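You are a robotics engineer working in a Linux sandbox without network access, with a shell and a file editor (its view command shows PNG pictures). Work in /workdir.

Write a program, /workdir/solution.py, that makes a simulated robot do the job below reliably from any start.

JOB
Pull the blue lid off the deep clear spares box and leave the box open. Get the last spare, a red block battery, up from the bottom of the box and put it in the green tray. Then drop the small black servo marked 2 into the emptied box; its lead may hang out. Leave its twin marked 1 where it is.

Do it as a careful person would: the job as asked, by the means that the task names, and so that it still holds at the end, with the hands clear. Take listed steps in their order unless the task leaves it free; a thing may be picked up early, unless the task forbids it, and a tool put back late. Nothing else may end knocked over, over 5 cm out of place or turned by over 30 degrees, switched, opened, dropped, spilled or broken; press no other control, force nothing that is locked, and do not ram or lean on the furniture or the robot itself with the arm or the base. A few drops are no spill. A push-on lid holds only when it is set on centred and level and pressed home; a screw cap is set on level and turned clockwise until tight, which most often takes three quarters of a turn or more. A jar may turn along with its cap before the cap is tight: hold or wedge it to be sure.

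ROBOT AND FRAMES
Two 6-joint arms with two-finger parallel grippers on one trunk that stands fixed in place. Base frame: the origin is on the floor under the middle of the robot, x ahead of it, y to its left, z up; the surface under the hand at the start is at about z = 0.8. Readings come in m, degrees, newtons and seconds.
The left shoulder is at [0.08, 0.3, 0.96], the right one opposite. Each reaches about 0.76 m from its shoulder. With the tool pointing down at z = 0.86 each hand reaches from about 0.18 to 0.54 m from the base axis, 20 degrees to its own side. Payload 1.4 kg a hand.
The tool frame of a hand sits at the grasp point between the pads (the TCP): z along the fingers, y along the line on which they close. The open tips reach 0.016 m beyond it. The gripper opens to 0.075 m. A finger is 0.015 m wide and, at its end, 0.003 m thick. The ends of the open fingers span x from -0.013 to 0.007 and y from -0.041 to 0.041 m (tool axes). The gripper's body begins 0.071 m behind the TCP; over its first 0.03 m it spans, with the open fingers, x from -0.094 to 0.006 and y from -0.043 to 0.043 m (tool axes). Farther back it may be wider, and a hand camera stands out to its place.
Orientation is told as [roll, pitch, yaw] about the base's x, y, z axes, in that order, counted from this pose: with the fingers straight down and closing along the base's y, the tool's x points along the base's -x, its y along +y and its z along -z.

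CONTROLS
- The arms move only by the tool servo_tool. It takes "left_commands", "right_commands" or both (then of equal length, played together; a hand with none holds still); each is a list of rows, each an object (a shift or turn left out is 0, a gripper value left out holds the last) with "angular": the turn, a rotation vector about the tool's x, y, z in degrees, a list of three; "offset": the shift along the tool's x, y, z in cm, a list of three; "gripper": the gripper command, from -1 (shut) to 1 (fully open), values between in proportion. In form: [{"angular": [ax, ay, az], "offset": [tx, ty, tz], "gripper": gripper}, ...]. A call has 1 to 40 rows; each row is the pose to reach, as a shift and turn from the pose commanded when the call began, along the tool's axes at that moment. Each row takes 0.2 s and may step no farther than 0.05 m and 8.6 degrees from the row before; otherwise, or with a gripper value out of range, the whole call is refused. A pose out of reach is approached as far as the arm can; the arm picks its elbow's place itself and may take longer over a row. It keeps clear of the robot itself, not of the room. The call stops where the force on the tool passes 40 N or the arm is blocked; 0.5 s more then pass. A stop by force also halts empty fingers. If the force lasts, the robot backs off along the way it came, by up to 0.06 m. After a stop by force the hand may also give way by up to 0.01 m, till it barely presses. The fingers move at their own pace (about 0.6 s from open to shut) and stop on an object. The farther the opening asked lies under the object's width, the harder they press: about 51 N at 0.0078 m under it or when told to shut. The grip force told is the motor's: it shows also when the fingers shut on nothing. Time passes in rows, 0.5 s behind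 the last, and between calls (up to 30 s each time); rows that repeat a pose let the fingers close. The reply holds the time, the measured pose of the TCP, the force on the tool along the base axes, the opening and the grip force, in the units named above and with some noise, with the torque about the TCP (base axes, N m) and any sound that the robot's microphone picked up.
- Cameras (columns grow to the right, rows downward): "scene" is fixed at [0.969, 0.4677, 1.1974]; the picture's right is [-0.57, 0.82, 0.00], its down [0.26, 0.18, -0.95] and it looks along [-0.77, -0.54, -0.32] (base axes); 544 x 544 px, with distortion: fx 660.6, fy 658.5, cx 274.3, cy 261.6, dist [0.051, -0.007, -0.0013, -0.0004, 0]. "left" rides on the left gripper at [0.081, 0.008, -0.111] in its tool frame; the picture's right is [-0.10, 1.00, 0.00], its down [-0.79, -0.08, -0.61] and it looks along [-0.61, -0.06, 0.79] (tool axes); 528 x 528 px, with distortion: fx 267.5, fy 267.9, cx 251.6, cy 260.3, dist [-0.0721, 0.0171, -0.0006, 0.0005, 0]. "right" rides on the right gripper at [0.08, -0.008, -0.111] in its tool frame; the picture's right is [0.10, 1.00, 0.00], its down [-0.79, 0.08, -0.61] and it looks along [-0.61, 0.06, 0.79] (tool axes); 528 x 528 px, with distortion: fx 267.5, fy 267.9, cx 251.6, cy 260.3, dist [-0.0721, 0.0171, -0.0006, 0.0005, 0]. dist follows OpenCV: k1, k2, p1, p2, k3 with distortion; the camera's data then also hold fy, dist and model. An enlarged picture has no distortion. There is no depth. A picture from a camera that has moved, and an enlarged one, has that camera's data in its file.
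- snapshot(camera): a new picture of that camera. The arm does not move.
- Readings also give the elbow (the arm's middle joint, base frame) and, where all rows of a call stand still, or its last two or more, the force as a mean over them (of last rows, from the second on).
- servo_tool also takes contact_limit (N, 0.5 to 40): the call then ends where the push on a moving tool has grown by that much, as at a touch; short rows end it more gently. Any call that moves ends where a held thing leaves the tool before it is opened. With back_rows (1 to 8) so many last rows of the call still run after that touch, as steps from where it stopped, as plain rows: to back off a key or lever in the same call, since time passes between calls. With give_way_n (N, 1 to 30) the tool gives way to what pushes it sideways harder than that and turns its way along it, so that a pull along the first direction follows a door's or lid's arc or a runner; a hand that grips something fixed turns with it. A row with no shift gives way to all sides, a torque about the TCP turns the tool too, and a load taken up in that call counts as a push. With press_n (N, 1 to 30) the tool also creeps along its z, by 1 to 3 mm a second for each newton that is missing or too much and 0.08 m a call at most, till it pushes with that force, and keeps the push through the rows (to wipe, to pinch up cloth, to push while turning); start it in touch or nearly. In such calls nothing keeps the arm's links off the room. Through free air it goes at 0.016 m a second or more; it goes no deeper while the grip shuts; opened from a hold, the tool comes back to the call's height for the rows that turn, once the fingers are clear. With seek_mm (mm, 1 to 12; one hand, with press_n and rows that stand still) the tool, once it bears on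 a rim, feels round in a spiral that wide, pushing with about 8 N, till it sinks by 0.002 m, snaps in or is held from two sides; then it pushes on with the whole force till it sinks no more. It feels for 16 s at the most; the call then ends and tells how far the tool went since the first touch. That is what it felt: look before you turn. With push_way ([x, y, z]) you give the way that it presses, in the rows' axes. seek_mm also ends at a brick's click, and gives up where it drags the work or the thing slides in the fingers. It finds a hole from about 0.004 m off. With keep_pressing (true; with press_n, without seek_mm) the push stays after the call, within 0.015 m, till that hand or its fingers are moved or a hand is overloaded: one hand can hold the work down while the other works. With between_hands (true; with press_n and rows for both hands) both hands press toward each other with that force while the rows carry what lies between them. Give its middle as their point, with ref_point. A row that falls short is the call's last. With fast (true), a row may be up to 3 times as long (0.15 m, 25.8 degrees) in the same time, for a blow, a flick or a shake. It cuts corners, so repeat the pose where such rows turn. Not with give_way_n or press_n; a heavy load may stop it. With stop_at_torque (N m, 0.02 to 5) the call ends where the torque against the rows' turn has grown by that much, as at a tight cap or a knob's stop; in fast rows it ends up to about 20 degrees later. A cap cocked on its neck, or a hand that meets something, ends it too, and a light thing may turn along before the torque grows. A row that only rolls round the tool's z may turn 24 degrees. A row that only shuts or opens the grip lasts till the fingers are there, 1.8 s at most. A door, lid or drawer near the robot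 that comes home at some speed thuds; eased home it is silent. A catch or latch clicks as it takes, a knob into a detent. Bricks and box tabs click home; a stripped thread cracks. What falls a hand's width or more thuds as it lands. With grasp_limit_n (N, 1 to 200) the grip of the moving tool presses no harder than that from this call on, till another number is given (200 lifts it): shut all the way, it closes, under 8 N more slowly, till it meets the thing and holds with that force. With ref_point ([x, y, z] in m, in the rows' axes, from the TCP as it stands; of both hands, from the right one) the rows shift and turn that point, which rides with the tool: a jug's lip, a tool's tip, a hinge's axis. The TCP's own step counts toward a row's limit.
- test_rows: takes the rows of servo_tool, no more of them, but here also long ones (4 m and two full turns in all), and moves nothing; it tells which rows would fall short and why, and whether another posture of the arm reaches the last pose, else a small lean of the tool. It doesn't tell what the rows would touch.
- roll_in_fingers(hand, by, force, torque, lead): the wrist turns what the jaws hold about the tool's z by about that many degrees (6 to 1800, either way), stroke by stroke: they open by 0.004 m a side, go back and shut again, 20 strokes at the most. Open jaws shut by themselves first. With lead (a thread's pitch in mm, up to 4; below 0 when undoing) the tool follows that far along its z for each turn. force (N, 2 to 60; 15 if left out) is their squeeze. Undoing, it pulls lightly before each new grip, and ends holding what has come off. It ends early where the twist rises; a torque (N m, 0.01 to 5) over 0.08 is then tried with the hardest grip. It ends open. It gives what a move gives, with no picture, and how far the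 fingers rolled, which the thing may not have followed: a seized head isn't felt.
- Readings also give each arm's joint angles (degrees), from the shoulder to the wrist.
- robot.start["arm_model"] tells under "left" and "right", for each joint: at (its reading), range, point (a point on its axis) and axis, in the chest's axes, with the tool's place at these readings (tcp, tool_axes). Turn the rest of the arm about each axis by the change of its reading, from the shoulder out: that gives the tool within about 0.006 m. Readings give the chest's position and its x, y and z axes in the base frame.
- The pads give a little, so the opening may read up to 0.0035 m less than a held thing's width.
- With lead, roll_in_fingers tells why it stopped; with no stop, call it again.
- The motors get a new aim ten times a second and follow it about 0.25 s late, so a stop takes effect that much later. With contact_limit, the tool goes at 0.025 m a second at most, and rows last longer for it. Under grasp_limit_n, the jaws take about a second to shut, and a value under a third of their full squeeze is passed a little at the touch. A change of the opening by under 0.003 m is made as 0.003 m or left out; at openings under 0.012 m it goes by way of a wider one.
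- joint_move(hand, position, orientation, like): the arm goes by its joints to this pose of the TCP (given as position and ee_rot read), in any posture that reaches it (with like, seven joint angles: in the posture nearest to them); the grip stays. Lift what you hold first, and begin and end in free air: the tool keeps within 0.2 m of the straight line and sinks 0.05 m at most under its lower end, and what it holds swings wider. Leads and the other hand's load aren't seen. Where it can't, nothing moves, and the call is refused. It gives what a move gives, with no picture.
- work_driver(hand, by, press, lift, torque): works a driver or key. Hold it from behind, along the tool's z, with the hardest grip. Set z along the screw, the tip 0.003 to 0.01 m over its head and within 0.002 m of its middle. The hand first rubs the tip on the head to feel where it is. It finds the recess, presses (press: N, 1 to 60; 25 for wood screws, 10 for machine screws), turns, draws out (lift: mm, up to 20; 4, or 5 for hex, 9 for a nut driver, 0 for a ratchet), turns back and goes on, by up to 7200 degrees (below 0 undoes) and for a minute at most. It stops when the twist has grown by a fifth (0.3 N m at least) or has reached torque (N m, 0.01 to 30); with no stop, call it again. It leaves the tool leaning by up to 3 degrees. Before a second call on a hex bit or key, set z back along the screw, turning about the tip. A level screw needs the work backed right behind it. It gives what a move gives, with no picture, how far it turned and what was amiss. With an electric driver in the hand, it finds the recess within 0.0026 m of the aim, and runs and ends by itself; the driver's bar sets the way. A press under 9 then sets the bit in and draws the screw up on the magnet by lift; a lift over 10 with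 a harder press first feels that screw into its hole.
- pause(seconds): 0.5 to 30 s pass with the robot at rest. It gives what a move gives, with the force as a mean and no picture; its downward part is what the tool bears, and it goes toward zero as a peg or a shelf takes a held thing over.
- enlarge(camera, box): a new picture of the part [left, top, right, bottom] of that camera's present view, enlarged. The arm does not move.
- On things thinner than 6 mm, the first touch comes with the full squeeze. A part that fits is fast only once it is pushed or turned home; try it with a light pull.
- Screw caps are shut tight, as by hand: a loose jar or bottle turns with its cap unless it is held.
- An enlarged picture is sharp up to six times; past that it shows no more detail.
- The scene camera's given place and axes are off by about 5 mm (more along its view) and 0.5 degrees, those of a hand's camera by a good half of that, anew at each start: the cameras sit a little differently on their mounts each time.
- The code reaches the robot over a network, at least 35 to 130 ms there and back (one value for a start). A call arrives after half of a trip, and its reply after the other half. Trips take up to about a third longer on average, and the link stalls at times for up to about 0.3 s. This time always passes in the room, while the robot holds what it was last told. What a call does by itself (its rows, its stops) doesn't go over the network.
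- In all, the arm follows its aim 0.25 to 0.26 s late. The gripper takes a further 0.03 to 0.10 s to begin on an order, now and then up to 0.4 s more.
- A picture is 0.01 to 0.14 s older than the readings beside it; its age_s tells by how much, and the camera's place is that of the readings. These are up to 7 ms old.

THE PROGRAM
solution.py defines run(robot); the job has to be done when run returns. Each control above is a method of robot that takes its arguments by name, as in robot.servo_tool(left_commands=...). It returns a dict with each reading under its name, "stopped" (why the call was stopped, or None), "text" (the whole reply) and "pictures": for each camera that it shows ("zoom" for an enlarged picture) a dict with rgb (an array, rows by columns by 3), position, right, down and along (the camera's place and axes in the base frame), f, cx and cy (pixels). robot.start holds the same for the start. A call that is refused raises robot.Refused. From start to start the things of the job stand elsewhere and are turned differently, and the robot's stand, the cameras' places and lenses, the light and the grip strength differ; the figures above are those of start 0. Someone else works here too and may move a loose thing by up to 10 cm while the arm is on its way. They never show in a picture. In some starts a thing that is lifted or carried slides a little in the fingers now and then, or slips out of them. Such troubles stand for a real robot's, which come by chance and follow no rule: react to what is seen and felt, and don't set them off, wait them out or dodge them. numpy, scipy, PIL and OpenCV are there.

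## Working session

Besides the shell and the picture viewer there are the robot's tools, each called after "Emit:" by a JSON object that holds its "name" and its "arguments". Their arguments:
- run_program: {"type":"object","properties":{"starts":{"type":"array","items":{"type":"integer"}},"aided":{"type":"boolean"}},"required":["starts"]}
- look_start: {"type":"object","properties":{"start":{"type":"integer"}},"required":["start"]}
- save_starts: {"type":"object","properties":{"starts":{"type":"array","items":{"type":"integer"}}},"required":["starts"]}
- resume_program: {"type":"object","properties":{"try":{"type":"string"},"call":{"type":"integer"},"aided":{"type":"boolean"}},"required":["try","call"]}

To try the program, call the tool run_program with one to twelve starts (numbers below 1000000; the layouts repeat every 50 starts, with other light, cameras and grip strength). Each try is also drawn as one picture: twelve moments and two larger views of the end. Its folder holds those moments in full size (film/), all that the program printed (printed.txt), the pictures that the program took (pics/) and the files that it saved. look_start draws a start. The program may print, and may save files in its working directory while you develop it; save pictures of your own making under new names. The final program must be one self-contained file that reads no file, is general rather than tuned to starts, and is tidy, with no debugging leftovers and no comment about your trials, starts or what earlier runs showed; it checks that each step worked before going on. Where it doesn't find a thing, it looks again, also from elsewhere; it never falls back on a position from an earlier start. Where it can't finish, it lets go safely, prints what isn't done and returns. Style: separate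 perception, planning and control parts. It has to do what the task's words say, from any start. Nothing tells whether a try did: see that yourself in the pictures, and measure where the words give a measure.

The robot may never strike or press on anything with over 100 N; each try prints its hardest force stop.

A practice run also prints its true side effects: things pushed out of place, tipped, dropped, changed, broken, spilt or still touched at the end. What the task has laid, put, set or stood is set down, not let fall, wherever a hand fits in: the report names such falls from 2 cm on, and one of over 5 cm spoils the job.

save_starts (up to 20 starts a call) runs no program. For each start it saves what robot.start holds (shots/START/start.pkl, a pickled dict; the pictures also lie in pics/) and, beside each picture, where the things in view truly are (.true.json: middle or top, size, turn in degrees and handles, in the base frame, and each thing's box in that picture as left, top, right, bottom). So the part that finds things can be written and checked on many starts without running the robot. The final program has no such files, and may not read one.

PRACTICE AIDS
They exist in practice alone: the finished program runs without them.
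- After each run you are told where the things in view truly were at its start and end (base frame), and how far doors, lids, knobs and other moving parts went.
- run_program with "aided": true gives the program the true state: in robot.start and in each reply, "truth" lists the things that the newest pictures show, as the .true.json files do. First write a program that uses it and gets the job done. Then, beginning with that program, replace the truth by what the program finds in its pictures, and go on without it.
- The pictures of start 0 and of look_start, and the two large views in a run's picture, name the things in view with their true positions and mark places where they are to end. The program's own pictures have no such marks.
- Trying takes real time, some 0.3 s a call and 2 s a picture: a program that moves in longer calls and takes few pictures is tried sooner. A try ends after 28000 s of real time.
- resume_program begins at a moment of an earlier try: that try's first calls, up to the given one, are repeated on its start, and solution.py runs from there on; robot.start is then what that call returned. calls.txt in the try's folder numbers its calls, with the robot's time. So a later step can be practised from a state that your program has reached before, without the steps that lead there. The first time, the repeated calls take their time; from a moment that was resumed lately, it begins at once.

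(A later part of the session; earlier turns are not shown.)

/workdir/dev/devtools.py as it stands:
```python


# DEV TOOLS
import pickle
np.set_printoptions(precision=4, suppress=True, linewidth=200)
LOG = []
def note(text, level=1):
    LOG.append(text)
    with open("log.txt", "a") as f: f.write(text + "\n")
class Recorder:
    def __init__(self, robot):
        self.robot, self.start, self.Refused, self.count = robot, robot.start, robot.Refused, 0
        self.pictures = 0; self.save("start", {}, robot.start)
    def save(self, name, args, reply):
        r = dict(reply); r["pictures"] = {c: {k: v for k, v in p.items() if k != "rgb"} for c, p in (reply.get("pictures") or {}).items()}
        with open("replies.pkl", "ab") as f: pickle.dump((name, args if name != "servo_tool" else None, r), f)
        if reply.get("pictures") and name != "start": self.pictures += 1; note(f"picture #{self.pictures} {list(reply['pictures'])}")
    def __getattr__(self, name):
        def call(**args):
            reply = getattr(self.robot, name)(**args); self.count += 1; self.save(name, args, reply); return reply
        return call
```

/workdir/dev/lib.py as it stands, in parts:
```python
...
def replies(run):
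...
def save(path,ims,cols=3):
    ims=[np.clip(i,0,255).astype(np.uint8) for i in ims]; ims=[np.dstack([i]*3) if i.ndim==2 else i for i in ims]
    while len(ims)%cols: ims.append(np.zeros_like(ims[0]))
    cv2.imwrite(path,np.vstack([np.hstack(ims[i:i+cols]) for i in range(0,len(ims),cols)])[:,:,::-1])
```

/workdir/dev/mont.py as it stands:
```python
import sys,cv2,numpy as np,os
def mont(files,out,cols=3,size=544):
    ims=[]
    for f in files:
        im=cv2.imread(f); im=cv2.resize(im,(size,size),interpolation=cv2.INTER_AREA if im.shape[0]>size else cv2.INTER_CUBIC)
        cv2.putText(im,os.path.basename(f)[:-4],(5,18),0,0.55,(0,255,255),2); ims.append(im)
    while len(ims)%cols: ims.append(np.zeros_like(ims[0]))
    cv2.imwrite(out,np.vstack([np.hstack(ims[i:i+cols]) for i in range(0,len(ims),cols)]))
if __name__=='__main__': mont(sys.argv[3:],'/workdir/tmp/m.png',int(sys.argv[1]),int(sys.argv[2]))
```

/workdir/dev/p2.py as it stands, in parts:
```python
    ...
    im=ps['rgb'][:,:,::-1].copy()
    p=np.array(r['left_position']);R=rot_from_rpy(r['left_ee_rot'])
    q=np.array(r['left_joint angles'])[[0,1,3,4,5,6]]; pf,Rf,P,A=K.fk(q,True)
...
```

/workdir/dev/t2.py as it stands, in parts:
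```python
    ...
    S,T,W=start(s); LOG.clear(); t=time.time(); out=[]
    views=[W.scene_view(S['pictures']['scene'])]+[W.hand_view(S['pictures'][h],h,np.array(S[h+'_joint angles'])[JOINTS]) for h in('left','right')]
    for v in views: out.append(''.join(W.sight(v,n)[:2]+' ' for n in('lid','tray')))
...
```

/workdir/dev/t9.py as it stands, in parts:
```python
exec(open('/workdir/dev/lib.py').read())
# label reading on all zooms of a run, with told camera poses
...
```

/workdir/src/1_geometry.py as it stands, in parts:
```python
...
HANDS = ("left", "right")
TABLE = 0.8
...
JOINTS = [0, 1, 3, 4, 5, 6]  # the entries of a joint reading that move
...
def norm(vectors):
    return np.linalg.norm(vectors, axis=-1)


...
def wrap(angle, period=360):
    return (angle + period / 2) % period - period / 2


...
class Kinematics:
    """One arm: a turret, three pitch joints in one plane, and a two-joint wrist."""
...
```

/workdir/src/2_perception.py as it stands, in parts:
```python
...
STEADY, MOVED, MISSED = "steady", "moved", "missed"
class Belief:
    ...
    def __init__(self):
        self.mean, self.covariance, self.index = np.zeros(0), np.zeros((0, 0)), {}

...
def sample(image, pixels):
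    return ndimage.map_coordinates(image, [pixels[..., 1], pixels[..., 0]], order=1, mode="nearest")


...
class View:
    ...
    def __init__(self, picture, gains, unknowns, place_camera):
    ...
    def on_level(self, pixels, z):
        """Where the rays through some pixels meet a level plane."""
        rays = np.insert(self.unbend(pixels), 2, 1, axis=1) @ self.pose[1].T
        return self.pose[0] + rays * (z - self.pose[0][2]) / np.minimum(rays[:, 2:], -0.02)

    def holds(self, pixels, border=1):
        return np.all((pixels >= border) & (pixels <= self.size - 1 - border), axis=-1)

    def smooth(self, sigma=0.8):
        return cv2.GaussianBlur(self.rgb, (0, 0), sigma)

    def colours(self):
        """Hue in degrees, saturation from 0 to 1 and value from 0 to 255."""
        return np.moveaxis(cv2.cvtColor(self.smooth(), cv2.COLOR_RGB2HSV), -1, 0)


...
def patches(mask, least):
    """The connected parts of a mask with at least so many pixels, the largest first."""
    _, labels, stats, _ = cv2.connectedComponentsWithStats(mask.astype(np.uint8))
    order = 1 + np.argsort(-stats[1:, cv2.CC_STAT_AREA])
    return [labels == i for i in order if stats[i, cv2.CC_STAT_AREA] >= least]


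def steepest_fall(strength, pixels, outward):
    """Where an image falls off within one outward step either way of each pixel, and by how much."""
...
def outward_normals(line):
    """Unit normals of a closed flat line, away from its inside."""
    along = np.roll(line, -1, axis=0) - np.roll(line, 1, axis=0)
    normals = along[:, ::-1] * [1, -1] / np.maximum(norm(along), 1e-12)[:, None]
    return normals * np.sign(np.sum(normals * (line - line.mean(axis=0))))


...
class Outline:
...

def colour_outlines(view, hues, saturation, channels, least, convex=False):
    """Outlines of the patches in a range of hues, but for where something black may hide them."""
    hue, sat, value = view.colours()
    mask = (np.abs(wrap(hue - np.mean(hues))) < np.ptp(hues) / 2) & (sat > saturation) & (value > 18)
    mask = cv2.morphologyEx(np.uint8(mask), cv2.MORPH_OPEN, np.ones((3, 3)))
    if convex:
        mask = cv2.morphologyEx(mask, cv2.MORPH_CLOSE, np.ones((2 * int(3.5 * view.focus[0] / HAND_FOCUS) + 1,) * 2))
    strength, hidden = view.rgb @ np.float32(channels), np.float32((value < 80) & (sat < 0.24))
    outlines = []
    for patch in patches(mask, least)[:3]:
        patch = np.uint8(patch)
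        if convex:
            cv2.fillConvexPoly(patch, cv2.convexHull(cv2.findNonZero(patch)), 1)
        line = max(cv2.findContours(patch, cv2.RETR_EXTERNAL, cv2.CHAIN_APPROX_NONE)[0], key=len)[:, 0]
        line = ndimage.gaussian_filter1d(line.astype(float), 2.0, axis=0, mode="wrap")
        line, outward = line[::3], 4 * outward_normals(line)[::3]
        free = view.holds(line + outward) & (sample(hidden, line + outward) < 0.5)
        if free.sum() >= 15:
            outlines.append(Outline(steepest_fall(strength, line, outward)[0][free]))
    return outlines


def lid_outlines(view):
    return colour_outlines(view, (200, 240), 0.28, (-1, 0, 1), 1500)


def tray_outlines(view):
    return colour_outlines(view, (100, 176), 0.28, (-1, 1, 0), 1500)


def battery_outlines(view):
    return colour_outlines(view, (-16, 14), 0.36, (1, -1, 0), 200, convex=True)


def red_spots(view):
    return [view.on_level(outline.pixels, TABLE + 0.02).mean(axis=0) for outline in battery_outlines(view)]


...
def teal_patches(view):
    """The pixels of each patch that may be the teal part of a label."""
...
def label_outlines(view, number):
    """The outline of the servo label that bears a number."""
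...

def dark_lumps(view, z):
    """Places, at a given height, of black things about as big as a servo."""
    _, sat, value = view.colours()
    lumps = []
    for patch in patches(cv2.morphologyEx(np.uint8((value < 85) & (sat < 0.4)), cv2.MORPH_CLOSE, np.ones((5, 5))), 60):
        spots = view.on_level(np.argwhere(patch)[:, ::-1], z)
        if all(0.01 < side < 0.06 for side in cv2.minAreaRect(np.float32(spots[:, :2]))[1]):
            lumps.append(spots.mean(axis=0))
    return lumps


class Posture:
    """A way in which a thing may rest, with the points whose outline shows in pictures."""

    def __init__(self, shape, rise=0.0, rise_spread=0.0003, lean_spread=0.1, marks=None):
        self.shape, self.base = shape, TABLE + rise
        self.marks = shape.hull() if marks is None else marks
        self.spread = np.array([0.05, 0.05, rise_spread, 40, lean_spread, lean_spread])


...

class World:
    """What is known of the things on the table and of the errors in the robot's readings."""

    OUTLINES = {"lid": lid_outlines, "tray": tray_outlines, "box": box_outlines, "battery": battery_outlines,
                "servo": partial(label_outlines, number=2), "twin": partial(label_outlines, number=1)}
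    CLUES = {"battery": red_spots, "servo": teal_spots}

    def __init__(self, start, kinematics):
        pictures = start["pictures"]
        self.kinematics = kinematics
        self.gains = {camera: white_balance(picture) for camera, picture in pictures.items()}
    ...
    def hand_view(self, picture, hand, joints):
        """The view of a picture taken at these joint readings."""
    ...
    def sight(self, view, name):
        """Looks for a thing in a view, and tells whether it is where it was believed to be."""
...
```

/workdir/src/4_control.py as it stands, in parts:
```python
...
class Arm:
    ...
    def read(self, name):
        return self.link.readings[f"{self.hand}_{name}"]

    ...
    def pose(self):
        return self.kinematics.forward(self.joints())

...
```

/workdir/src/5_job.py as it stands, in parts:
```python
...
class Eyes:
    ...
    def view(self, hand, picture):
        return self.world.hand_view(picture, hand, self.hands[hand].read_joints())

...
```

```bash
cd /workdir && grep -B7 -A14 -m1 "SETBACK" runs/026_start13/log.txt | grep -v "^picture" | cut -c1-150; echo; grep -B14 -m1 "SETBACK" runs/026_start19/log.txt | cut -c1-150; n=$(grep -B14 -m1 "SETBACK" runs/026_start19/log.txt | grep -o "picture #[0-9]*" | tail -1 | tr -dc 0-9); F=($(ls runs/026_start19/pics/*.png | tail -n +4)); python3 dev/mont.py 4 400 $(ls runs/026_start13/pics/*.png | tail -1) runs/026_start13/film/$(ls runs/026_start13/film | tail -1) ${F[$((n-2))]} ${F[$((n-1))]}
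```

```text
lid rest [0.5494 0.3578 0.8259]
99.6 l [0.5264 0.0003 0.9166] F=[-1.3, 0.0, -0.5] op=0.0 gf=40.5 q=[ 26.  45.  63.  38.  50. -49.] stopped in row 4 (left hand): the held thing left t
101.4 r [ 0.4292 -0.1462  0.8188] F=[-1.2, 0.2, 0.3] op=0.075 gf=0.0 q=[  2.  39. 106.  36.  54.  93.]  
102.5 r [ 0.4288 -0.1444  0.8184] F=[0.7, -1.4, 3.2] op=0.075 gf=0.1 q=[  2.  39. 106.  36.  54.  93.]  
104.7 r [ 0.4293 -0.1534  0.8184] F=[-3.8, 1.1, 1.4] op=0.075 gf=0.0 q=[  1.  39. 105.  37.  53.  91.]  
107.3 r [ 0.4313 -0.1919  0.8214] F=[-3.3, 1.8, 0.1] op=0.075 gf=0.1 q=[ -5.  41. 103.  43.  54.  84.]  
110.5 r [ 0.4313 -0.1887  0.9106] F=[-0.8, 0.0, -2.1] op=0.075 gf=0.1 q=[-5. 31. 95. 60. 53. 85.]  
SETBACK the left arm stopped: stopped in row 4 (left hand): the held thing left the tool; the commanded pose is now the measured one
112.3 l [0.5265 0.0002 0.9168] F=[-0.6, 0.3, 0.0] op=0.0 gf=41.1 q=[ 26.  45.  63.  38.  50. -49.]  
115.7 l [0.4153 0.3592 0.9601] F=[5.7, 1.6, 0.7] op=0.075 gf=0.0 q=[-11.  14.  93.  54.  79. -15.]  
117.3 l [0.3308 0.4183 0.9684] F=[1.2, 0.2, 0.7] op=0.075 gf=0.0 q=[-22.   4. 103.  59.  88.  -4.]  
121.7 r [ 0.4675 -0.0793  0.9692] F=[1.2, 0.6, 0.6] op=0.075 gf=0.1 q=[20. 34. 66. 62. 77. 32.]  
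124.5 r [ 0.4768 -0.0111  1.0385] F=[-4.5, -3.4, -3.1] op=0.075 gf=0.0 q=[34. 35. 50. 62. 90.  2.]  
fit lid right n=90 misfit=0.38 surprise=16.2 share=0.62 h=0.017 [  0.4973  -0.0377   0.8228 122.2376 -25.2138  75.132 ]
128.0 r [ 0.4402 -0.0186  0.9801] F=[2.0, 1.3, 1.1] op=0.075 gf=0.1 q=[ 39.  31.  67.  59. 108.  35.]  
fit lid right n=131 misfit=18.53 surprise=4.7 share=0.25 h=0.017 [  0.4975  -0.0411   0.8225 121.9635 -24.9985  75.2804]
fit lid right n=131 misfit=0.12 surprise=4.0 share=1.00 h=0.017 [  0.4979  -0.043    0.8331 104.2623  -0.9484  39.7889]
fit lid right n=131 misfit=0.13 surprise=5.2 share=1.00 h=0.017 [  0.4979  -0.0429   0.833  104.3003  -0.9764  39.7826]
133.0 r [ 0.4368 -0.0988  1.0469] F=[4.0, 2.9, 2.4] op=0.075 gf=0.1 q=[ 25.  27.  57.  75.  79. -21.]  

fit battery right n=233 misfit=0.22 surprise=1.9 share=0.88 h=0.046 [ 0.4792 -0.1292  0.8013 89.474  -0.004  -0.0543]
battery costs [1.568  1.6867 1.7635]
battery grasp left 0.046
132.5 r [ 0.3297 -0.4204  0.9727] F=[3.5, -1.0, 1.8] op=0.0751 gf=0.1 q=[-24.   6.  99.  66.  89.  -2.]  
138.1 l [ 0.4503 -0.1091  0.9208] F=[-3.5, 3.3, -2.4] op=0.0751 gf=0.0 q=[46. 46. 58. 41. 89.  2.]  
picture #21 ['left']
picture #22 ['zoom']
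fit battery left n=228 misfit=0.20 surprise=2.4 share=0.88 h=0.046 [ 0.4806 -0.1313  0.801  89.4483  0.0094 -0.0583]
141.9 l [ 0.4764 -0.1327  0.887 ] F=[-4.2, 6.7, 0.3] op=0.0461 gf=0.2 q=[ 53.  55.  53.  35. 126.  42.]  
picture #23 ['left']
picture #24 ['zoom']
fit battery left n=116 misfit=2.35 surprise=1.7 share=0.25 h=0.046 [ 0.4806 -0.1305  0.8013 89.57    0.009  -0.0585]
picture #25 ['zoom']
fit battery left n=176 misfit=1.86 surprise=2.0 share=0.25 h=0.046 [ 0.4804 -0.1302  0.8012 89.7088  0.0136 -0.0594]
SETBACK the battery is no longer where it was
```

View /workdir/tmp/m.png

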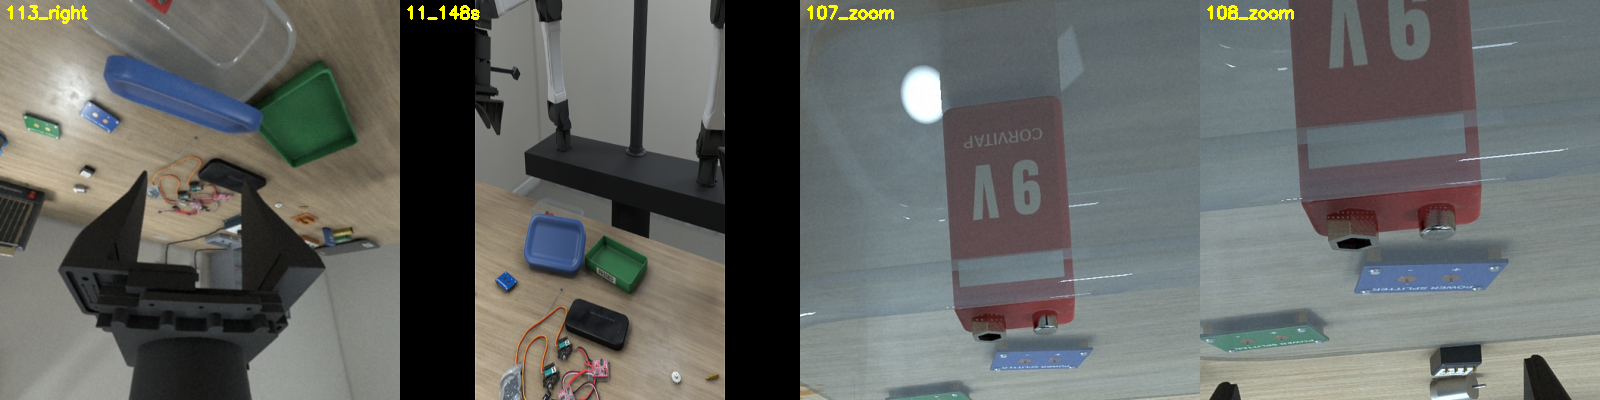

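```bash
cd /workdir && python3 - <<'EOF'
p='/workdir/src/2_perception.py'; s=open(p).read()
a=s.index("def colour_outlines"); b=s.index("def lid_outlines")
s=s[:a]+'''def colour_outlines(view, hues, saturation, channels, least, convex=False):
    """Outlines of the patches in a range of hues, but for where something black may hide them.

    The patches of a convex thing are joined across the lettering and glare that part them.
    """
    hue, sat, value = view.colours()
    mask = (np.abs(wrap(hue - np.mean(hues))) < np.ptp(hues) / 2) & (sat > saturation) & (value > 18)
    mask = cv2.morphologyEx(np.uint8(mask), cv2.MORPH_OPEN, np.ones((3, 3)))
    found = patches(mask, least)[:3]
    if convex:
        found = [joined(patch, mask) for patch in found]
    strength, hidden = view.rgb @ np.float32(channels), np.float32((value < 80) & (sat < 0.24))
    outlines = []
    for patch in found:
        line = max(cv2.findContours(np.uint8(patch), cv2.RETR_EXTERNAL, cv2.CHAIN_APPROX_NONE)[0], key=len)[:, 0]
        line = ndimage.gaussian_filter1d(line.astype(float), 2.0, axis=0, mode="wrap")
        line, outward = line[::3], 4 * outward_normals(line)[::3]
        free = view.holds(line + outward) & (sample(hidden, line + outward) < 0.5)
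        if free.sum() >= 15:
            outlines.append(Outline(steepest_fall(strength, line, outward)[0][free]))
    return outlines


def joined(patch, mask):
    """The convex hull of a patch and of the parts of a mask that lie close to it."""
    near = ndimage.distance_transform_edt(~patch) < 0.3 * np.sqrt(patch.sum())
    hull = np.uint8(ndimage.binary_propagation(near & (mask > 0), mask=mask > 0))
    return cv2.fillConvexPoly(hull, cv2.convexHull(cv2.findNonZero(hull)), 1)


'''+s[b:]
s=s.replace("colour_outlines(view, (-16, 14), 0.36, (1, -1, 0), 200, convex=True)","colour_outlines(view, (-20, 12), 0.27, (1, -1, 0), 120, convex=True)")
open(p,'w').write(s)
EOF
cat > dev/t10.py <<'EOF'
exec(open('/workdir/dev/lib.py').read())
# battery outlines on all enlargements; fit with free pose from told camera
import itertools
ims=[]; res=[]
for run in sys.argv[1:]:
    R=replies(run); S=R[0][2]; W=World(S,{h:Kinematics(S,h) for h in HANDS}); last=S; k=0
    for name,args,r in R:
        if 'left_position' in r: last=r
        if name=='enlarge':
            p=r['pictures']['zoom']; h=args['camera']; v=W.hand_view(p,h,np.array(last[h+'_joint angles'])[JOINTS])
            O=battery_outlines(v)
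            if not O or teal_patches(v) and label_outlines(v,2): continue
            W2=copy.deepcopy(W); LOG.clear(); out=W2.sight(v,'battery'); k+=1
            if k>7: break
            m=min([float(l.split('misfit=')[1][:4]) for l in LOG if 'misfit' in l],default=9)
            res.append(f"{m:.2f}{'' if out==MISSED or W2.known['battery'].shape.height>.04 else '!'}")
            if m>.45:
                im=v.rgb.copy()
                for o in O:
                    for u in o.pixels: cv2.circle(im,tuple(np.int32(u)),2,(0,255,0),-1)
                ims.append(cv2.resize(im,(300,300),interpolation=cv2.INTER_AREA))
    print(run,' '.join(res)); res=[]
if ims: save('/workdir/tmp/m.png',ims[:10],5)
EOF
python3 dev/t10.py 026_start{2,4,6,8,11,19,33} 024_start{0,1}
```

```text
026_start2 0.08 0.55 0.09 0.49 9.00 0.66 0.33
026_start4 0.09 0.11 0.10 9.00 9.00 9.00 0.52
026_start6 9.00 0.11 0.09 0.18 0.08 0.41 0.51!
026_start8 0.12 9.00 0.18 0.20! 0.36 0.73!
026_start11 0.10 0.31 0.14 0.17 0.63 9.00 0.39
026_start19 0.09 0.40 0.26 9.00 0.44! 0.11 0.19
026_start33 0.10 0.08 0.10 0.11 0.51 9.00 9.00
024_start0 9.00 9.00 0.11 0.08 0.23 0.40 0.38
024_start1 0.09 0.15 0.11 0.44 9.00 9.00 9.00
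```

View /workdir/tmp/m.png

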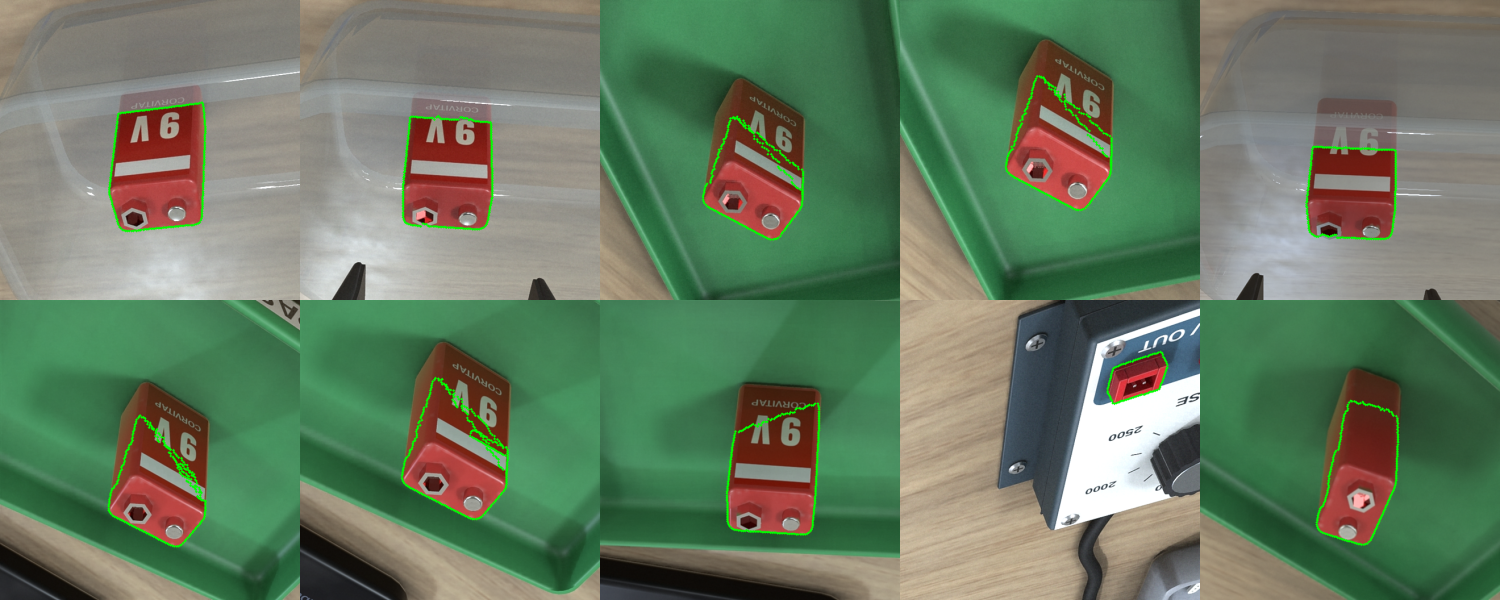

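```bash
cd /workdir && python3 - <<'EOF'
p='/workdir/src/2_perception.py'; s=open(p).read()
a=s.index("def colour_outlines"); b=s.index("def red_spots")
s=s[:a]+'''def despeckled(mask):
    return cv2.morphologyEx(np.uint8(mask), cv2.MORPH_OPEN, np.ones((3, 3))) > 0


def hue_patches(view, low, high):
    hue, sat, value = view.colours()
    return patches(despeckled((hue > low) & (hue < high) & (sat > 0.28) & (value > 18)), 1500)[:3]


def patch_outlines(view, found, channels):
    """Outlines of patches that stand out in a mix of channels, but for where something black may hide them."""
    _, sat, value = view.colours()
    strength, hidden = view.rgb @ np.float32(channels), np.float32((value < 80) & (sat < 0.24))
    outlines = []
    for patch in found:
        line = max(cv2.findContours(np.uint8(patch), cv2.RETR_EXTERNAL, cv2.CHAIN_APPROX_NONE)[0], key=len)[:, 0]
        line = ndimage.gaussian_filter1d(line.astype(float), 2.0, axis=0, mode="wrap")
        line, outward = line[::3], 4 * outward_normals(line)[::3]
        free = view.holds(line + outward) & (sample(hidden, line + outward) < 0.5)
        if free.sum() >= 15:
            outlines.append(Outline(steepest_fall(strength, line, outward)[0][free]))
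    return outlines


def lid_outlines(view):
    return patch_outlines(view, hue_patches(view, 200, 240), (-1, 0, 1))


def tray_outlines(view):
    return patch_outlines(view, hue_patches(view, 100, 176), (-1, 1, 0))


def battery_outlines(view):
    """Convex outlines round red patches and the paler red beside them, as seen through the box."""
    red, green, blue = np.moveaxis(np.log(view.smooth(1.2) + 8), -1, 0)
    redness = red - green - 0.45 * (green - blue)
    reddish, hulls = despeckled(redness > 0.11), []
    for patch in patches(despeckled(redness > 0.3), 120)[:4]:
        if not any(hull[patch].any() for hull in hulls):
            near = ndimage.distance_transform_edt(~patch) < 0.3 * np.sqrt(patch.sum())
            parts = np.uint8(ndimage.binary_propagation(near & reddish, mask=reddish))
            hulls.append(cv2.fillConvexPoly(parts, cv2.convexHull(cv2.findNonZero(parts)), 1))
    return patch_outlines(view, hulls, (1, -1, 0))


'''+s[b:]
open(p,'w').write(s)
EOF
python3 dev/t10.py 026_start{2,4,6,8,11,19,33} 024_start{0,1}
```

```text
026_start2 0.09 0.16 0.10 0.25 0.26 0.26 0.17
026_start4 0.09 0.10 0.09 0.43 0.24 0.24 0.20!
026_start6 9.00 0.10 0.09 0.12 0.08 0.27 0.33
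026_start8 0.11 0.19 0.12 0.20! 0.12 0.56
026_start11 0.09 0.11 0.14 0.17 0.31 0.11 0.11
026_start19 0.08 0.16 0.19 0.46! 0.17! 0.12 0.20
026_start33 0.09 0.08 0.10 0.11 0.11 0.19 0.10
024_start0 9.00 9.00 0.12 0.08 0.12 0.35 0.10
024_start1 0.10 0.14 0.11 0.31 0.29 0.29 9.00
```

View /workdir/tmp/m.png

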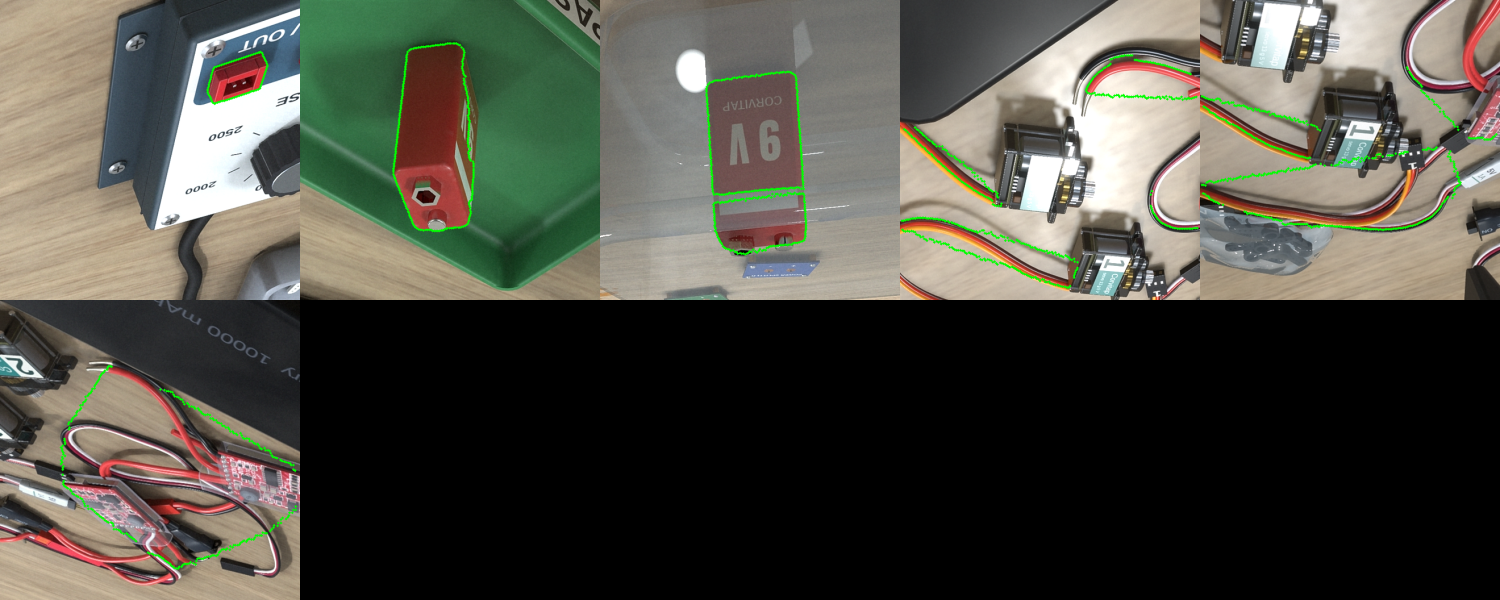

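```bash
cd /workdir && python3 - <<'EOF'
p='/workdir/src/2_perception.py'; s=open(p).read()
s=s.replace('''            near = ndimage.distance_transform_edt(~patch) < 0.3 * np.sqrt(patch.sum())
            parts = np.uint8(ndimage.binary_propagation(near & reddish, mask=reddish))
            hulls.append(cv2.fillConvexPoly(parts, cv2.convexHull(cv2.findNonZero(parts)), 1))
''','''            patch = ndimage.binary_propagation(patch, mask=reddish)
            near = ndimage.distance_transform_edt(~patch) < 0.3 * np.sqrt(patch.sum())
            hulls.append(filled(ndimage.binary_propagation(near & reddish, mask=reddish)))
''')
s=s.replace('''def hue_patches(''','''def filled(patch):
    """The convex hull of a patch."""
    patch = np.uint8(patch)
    return cv2.fillConvexPoly(patch, cv2.convexHull(cv2.findNonZero(patch)), 1) > 0


def hue_patches(''')
a=s.index("def dark_lumps"); b=s.index("class Posture")
s=s[:a]+'''def case_patches(view, near):
    """Black patches about as big as a servo's case, within reach of a spot."""
    hue, sat, value = view.colours()
    wood = np.median(value[(hue > 24) & (hue < 52) & (sat > 0.11)]) if np.any((hue > 24) & (hue < 52) & (sat > 0.11)) else 160
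    case = ((value < 0.55 * wood) & (sat < 0.4)) | ((hue > 160) & (hue < 204) & (sat > 0.17))
    millimetre = 0.001 * view.focus[0] / norm(near - view.pose[0])
    for operation, size in ((cv2.MORPH_CLOSE, 3.5), (cv2.MORPH_OPEN, 7.0)):
        disc = cv2.getStructuringElement(cv2.MORPH_ELLIPSE, (2 * int(size * millimetre / 2) + 1,) * 2)
        case = cv2.morphologyEx(np.uint8(case), operation, disc)
    found = []
    for patch in patches(case, 130 * millimetre ** 2):
        pixels = np.argwhere(patch)[:, ::-1]
        spot = view.on_level(pixels.mean(axis=0), TABLE + 0.01)[0]
        if patch.sum() < 1400 * millimetre ** 2 and view.holds(pixels).all() and norm((spot - near)[:2]) < 0.12:
            found.append((filled(patch), spot))
    return found


'''+s[b:]
s=s.replace('''    def __init__(self, shape, rise=0.0, rise_spread=0.0003, lean_spread=0.1, marks=None):
        self.shape, self.base = shape, TABLE + rise
''','''    def __init__(self, shape, rise=0.0, rise_spread=0.0003, lean_spread=0.1, marks=None, roughness=1.0):
        self.shape, self.base, self.roughness = shape, TABLE + rise, roughness
''')
s=s.replace('''

class World:''','''SERVO_TUMBLED = [Posture(shape, 0.001, 0.002, roughness=3.0) for shape in SERVO_CASES]


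class World:''',1).replace("LABEL)\nSERVO_TUMBLED","LABEL)\nSERVO_TUMBLED")
open(p,'w').write(s)
EOF
grep -n "SERVO_ASKEW\|SERVO_TUMBLED" src/*.py | head; sed -n '/^class World/,/^class Clutter/p' src/2_perception.py | sed -n '62,140p'
```

```text
src/2_perception.py:411:SERVO_ASKEW = Posture(SERVO, 0.004, 0.008, 20.0, LABEL)
src/2_perception.py:412:SERVO_TUMBLED = [Posture(shape, 0.001, 0.002, roughness=3.0) for shape in SERVO_CASES]
src/2_perception.py:429:                         "servo": [SERVO_LYING, SERVO_ASKEW], "twin": [SERVO_LYING]}
src/2_perception.py:445:        return body.upright() if self.known[name] is SERVO_ASKEW else body
        way = norm(joints - self.looked_from.get(hand, joints))
        keep = np.exp(-way / 60) * (0.9 if way > 0.1 else 1)
        self.belief.loosen(hand + " slack", JOINT_SLACK * np.sqrt(1 - keep ** 2), keep)
        self.looked_from[hand] = joints

        def place_camera(offsets, slack):
            position, axes = self.kinematics[hand].forward(joints + offsets + slack)
            return position + axes @ self.seats[hand][0], axes @ self.seats[hand][1]

        return View(picture, self.gains[hand], [hand, hand + " slack"], place_camera).aim(self.belief)

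    def close_ups(self, view, name):
        """The parts of a picture worth enlarging for a small thing, the likeliest first."""
        spots = self.CLUES[name](view.aim(self.belief))
        hint = self.whereabouts(name)
        if hint is not None:
            spots = [hint] + sorted(spots, key=lambda spot: norm(spot - hint))
        taken = []
        for spot in spots:
            pixel = view.project(spot)
            if view.holds(pixel) and all(norm(spot - other) > 0.015 for other in taken) and len(taken) < 4:
                taken.append(spot)
                half = np.clip(0.05 * HAND_FOCUS / norm(spot - view.pose[0]), 44, 130)
                middle = np.clip(pixel, half, view.size - half)
                yield [*middle - half, *middle + half]

    def sight(self, view, name):
        """Looks for a thing in a view, and tells whether it is where it was believed to be."""
        outlines = self.OUTLINES[name](view.aim(self.belief))
        if name in self.known:
            fits = [self._fit(view, name, self.known[name], copy.deepcopy(self.belief), outline, 0.2)
                    for outline in outlines]
            if self._adopt(name, fits):
                return STEADY
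        fits = [self._fit(view, name, posture, belief, outline, 0.55)
                for outline in outlines for posture in self.postures[name]
                for belief in self._guesses(view, name, posture, outline)]
        return MOVED if self._adopt(name, fits) else MISSED

    def _guesses(self, view, name, posture, outline):
        """Beliefs that put a thing roughly where an outline is."""
        spots = view.on_level(outline.pixels, posture.base + posture.marks[:, 2].mean())
        middle, sides, yaw = cv2.minAreaRect(np.float32(spots[:, :2]))
        length, _, height = np.ptp(posture.marks, axis=0)
        if 0.5 * length < max(sides) < 1.5 * length + 2.5 * height:
            for way in yaw + np.arange(0, 180, 45) if outline.yaw is None else [outline.yaw]:
                belief = copy.deepcopy(self.belief)
                belief.reset(name, [*middle, posture.base, way, 0, 0], np.diag(posture.spread ** 2))
                yield belief

    @staticmethod
    def _fit(view, name, posture, belief, outline, least_share):
        """Fits a thing to an outline; gives a cost, which is infinite for a bad fit."""
        points, names = view.unbend(outline.pixels), view.unknowns + [name]

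        def silhouette(*values):
            return pinhole(view.place_camera(*values[:-1]), Body(posture.shape, values[-1]).to_base(posture.marks))

        misses, surprise = belief.update(names, lambda *at: outside_hull(silhouette(*at), points) * HAND_FOCUS)
        misfit = np.percentile(np.abs(misses), 60)
        middle = silhouette(*[belief[group] for group in names]).mean(axis=0)
        share = len(np.unique(bearing(points[np.abs(misses) < 1] - middle) // 22.5)) / 16
        good = misfit < 0.75 and surprise < 45 and share > least_share
        if good or least_share < 0.5: note(f"fit {name} {view.unknowns[0]} n={len(points)} misfit={misfit:.2f} surprise={surprise:.1f} share={share:.2f} h={posture.shape.height} {belief[name].round(4)}")  # DEV
        doubt = 5 * (posture.spread[4] > 1)
        return (30 * misfit + surprise + doubt - 20 * share if good else np.inf), posture, belief

    def _adopt(self, name, fits):
        cost, posture, belief = min(fits, key=lambda fit: fit[0], default=(np.inf, None, None))
        if np.isfinite(cost):
            self.known[name], self.belief = posture, belief
        return np.isfinite(cost)


class Clutter:
```

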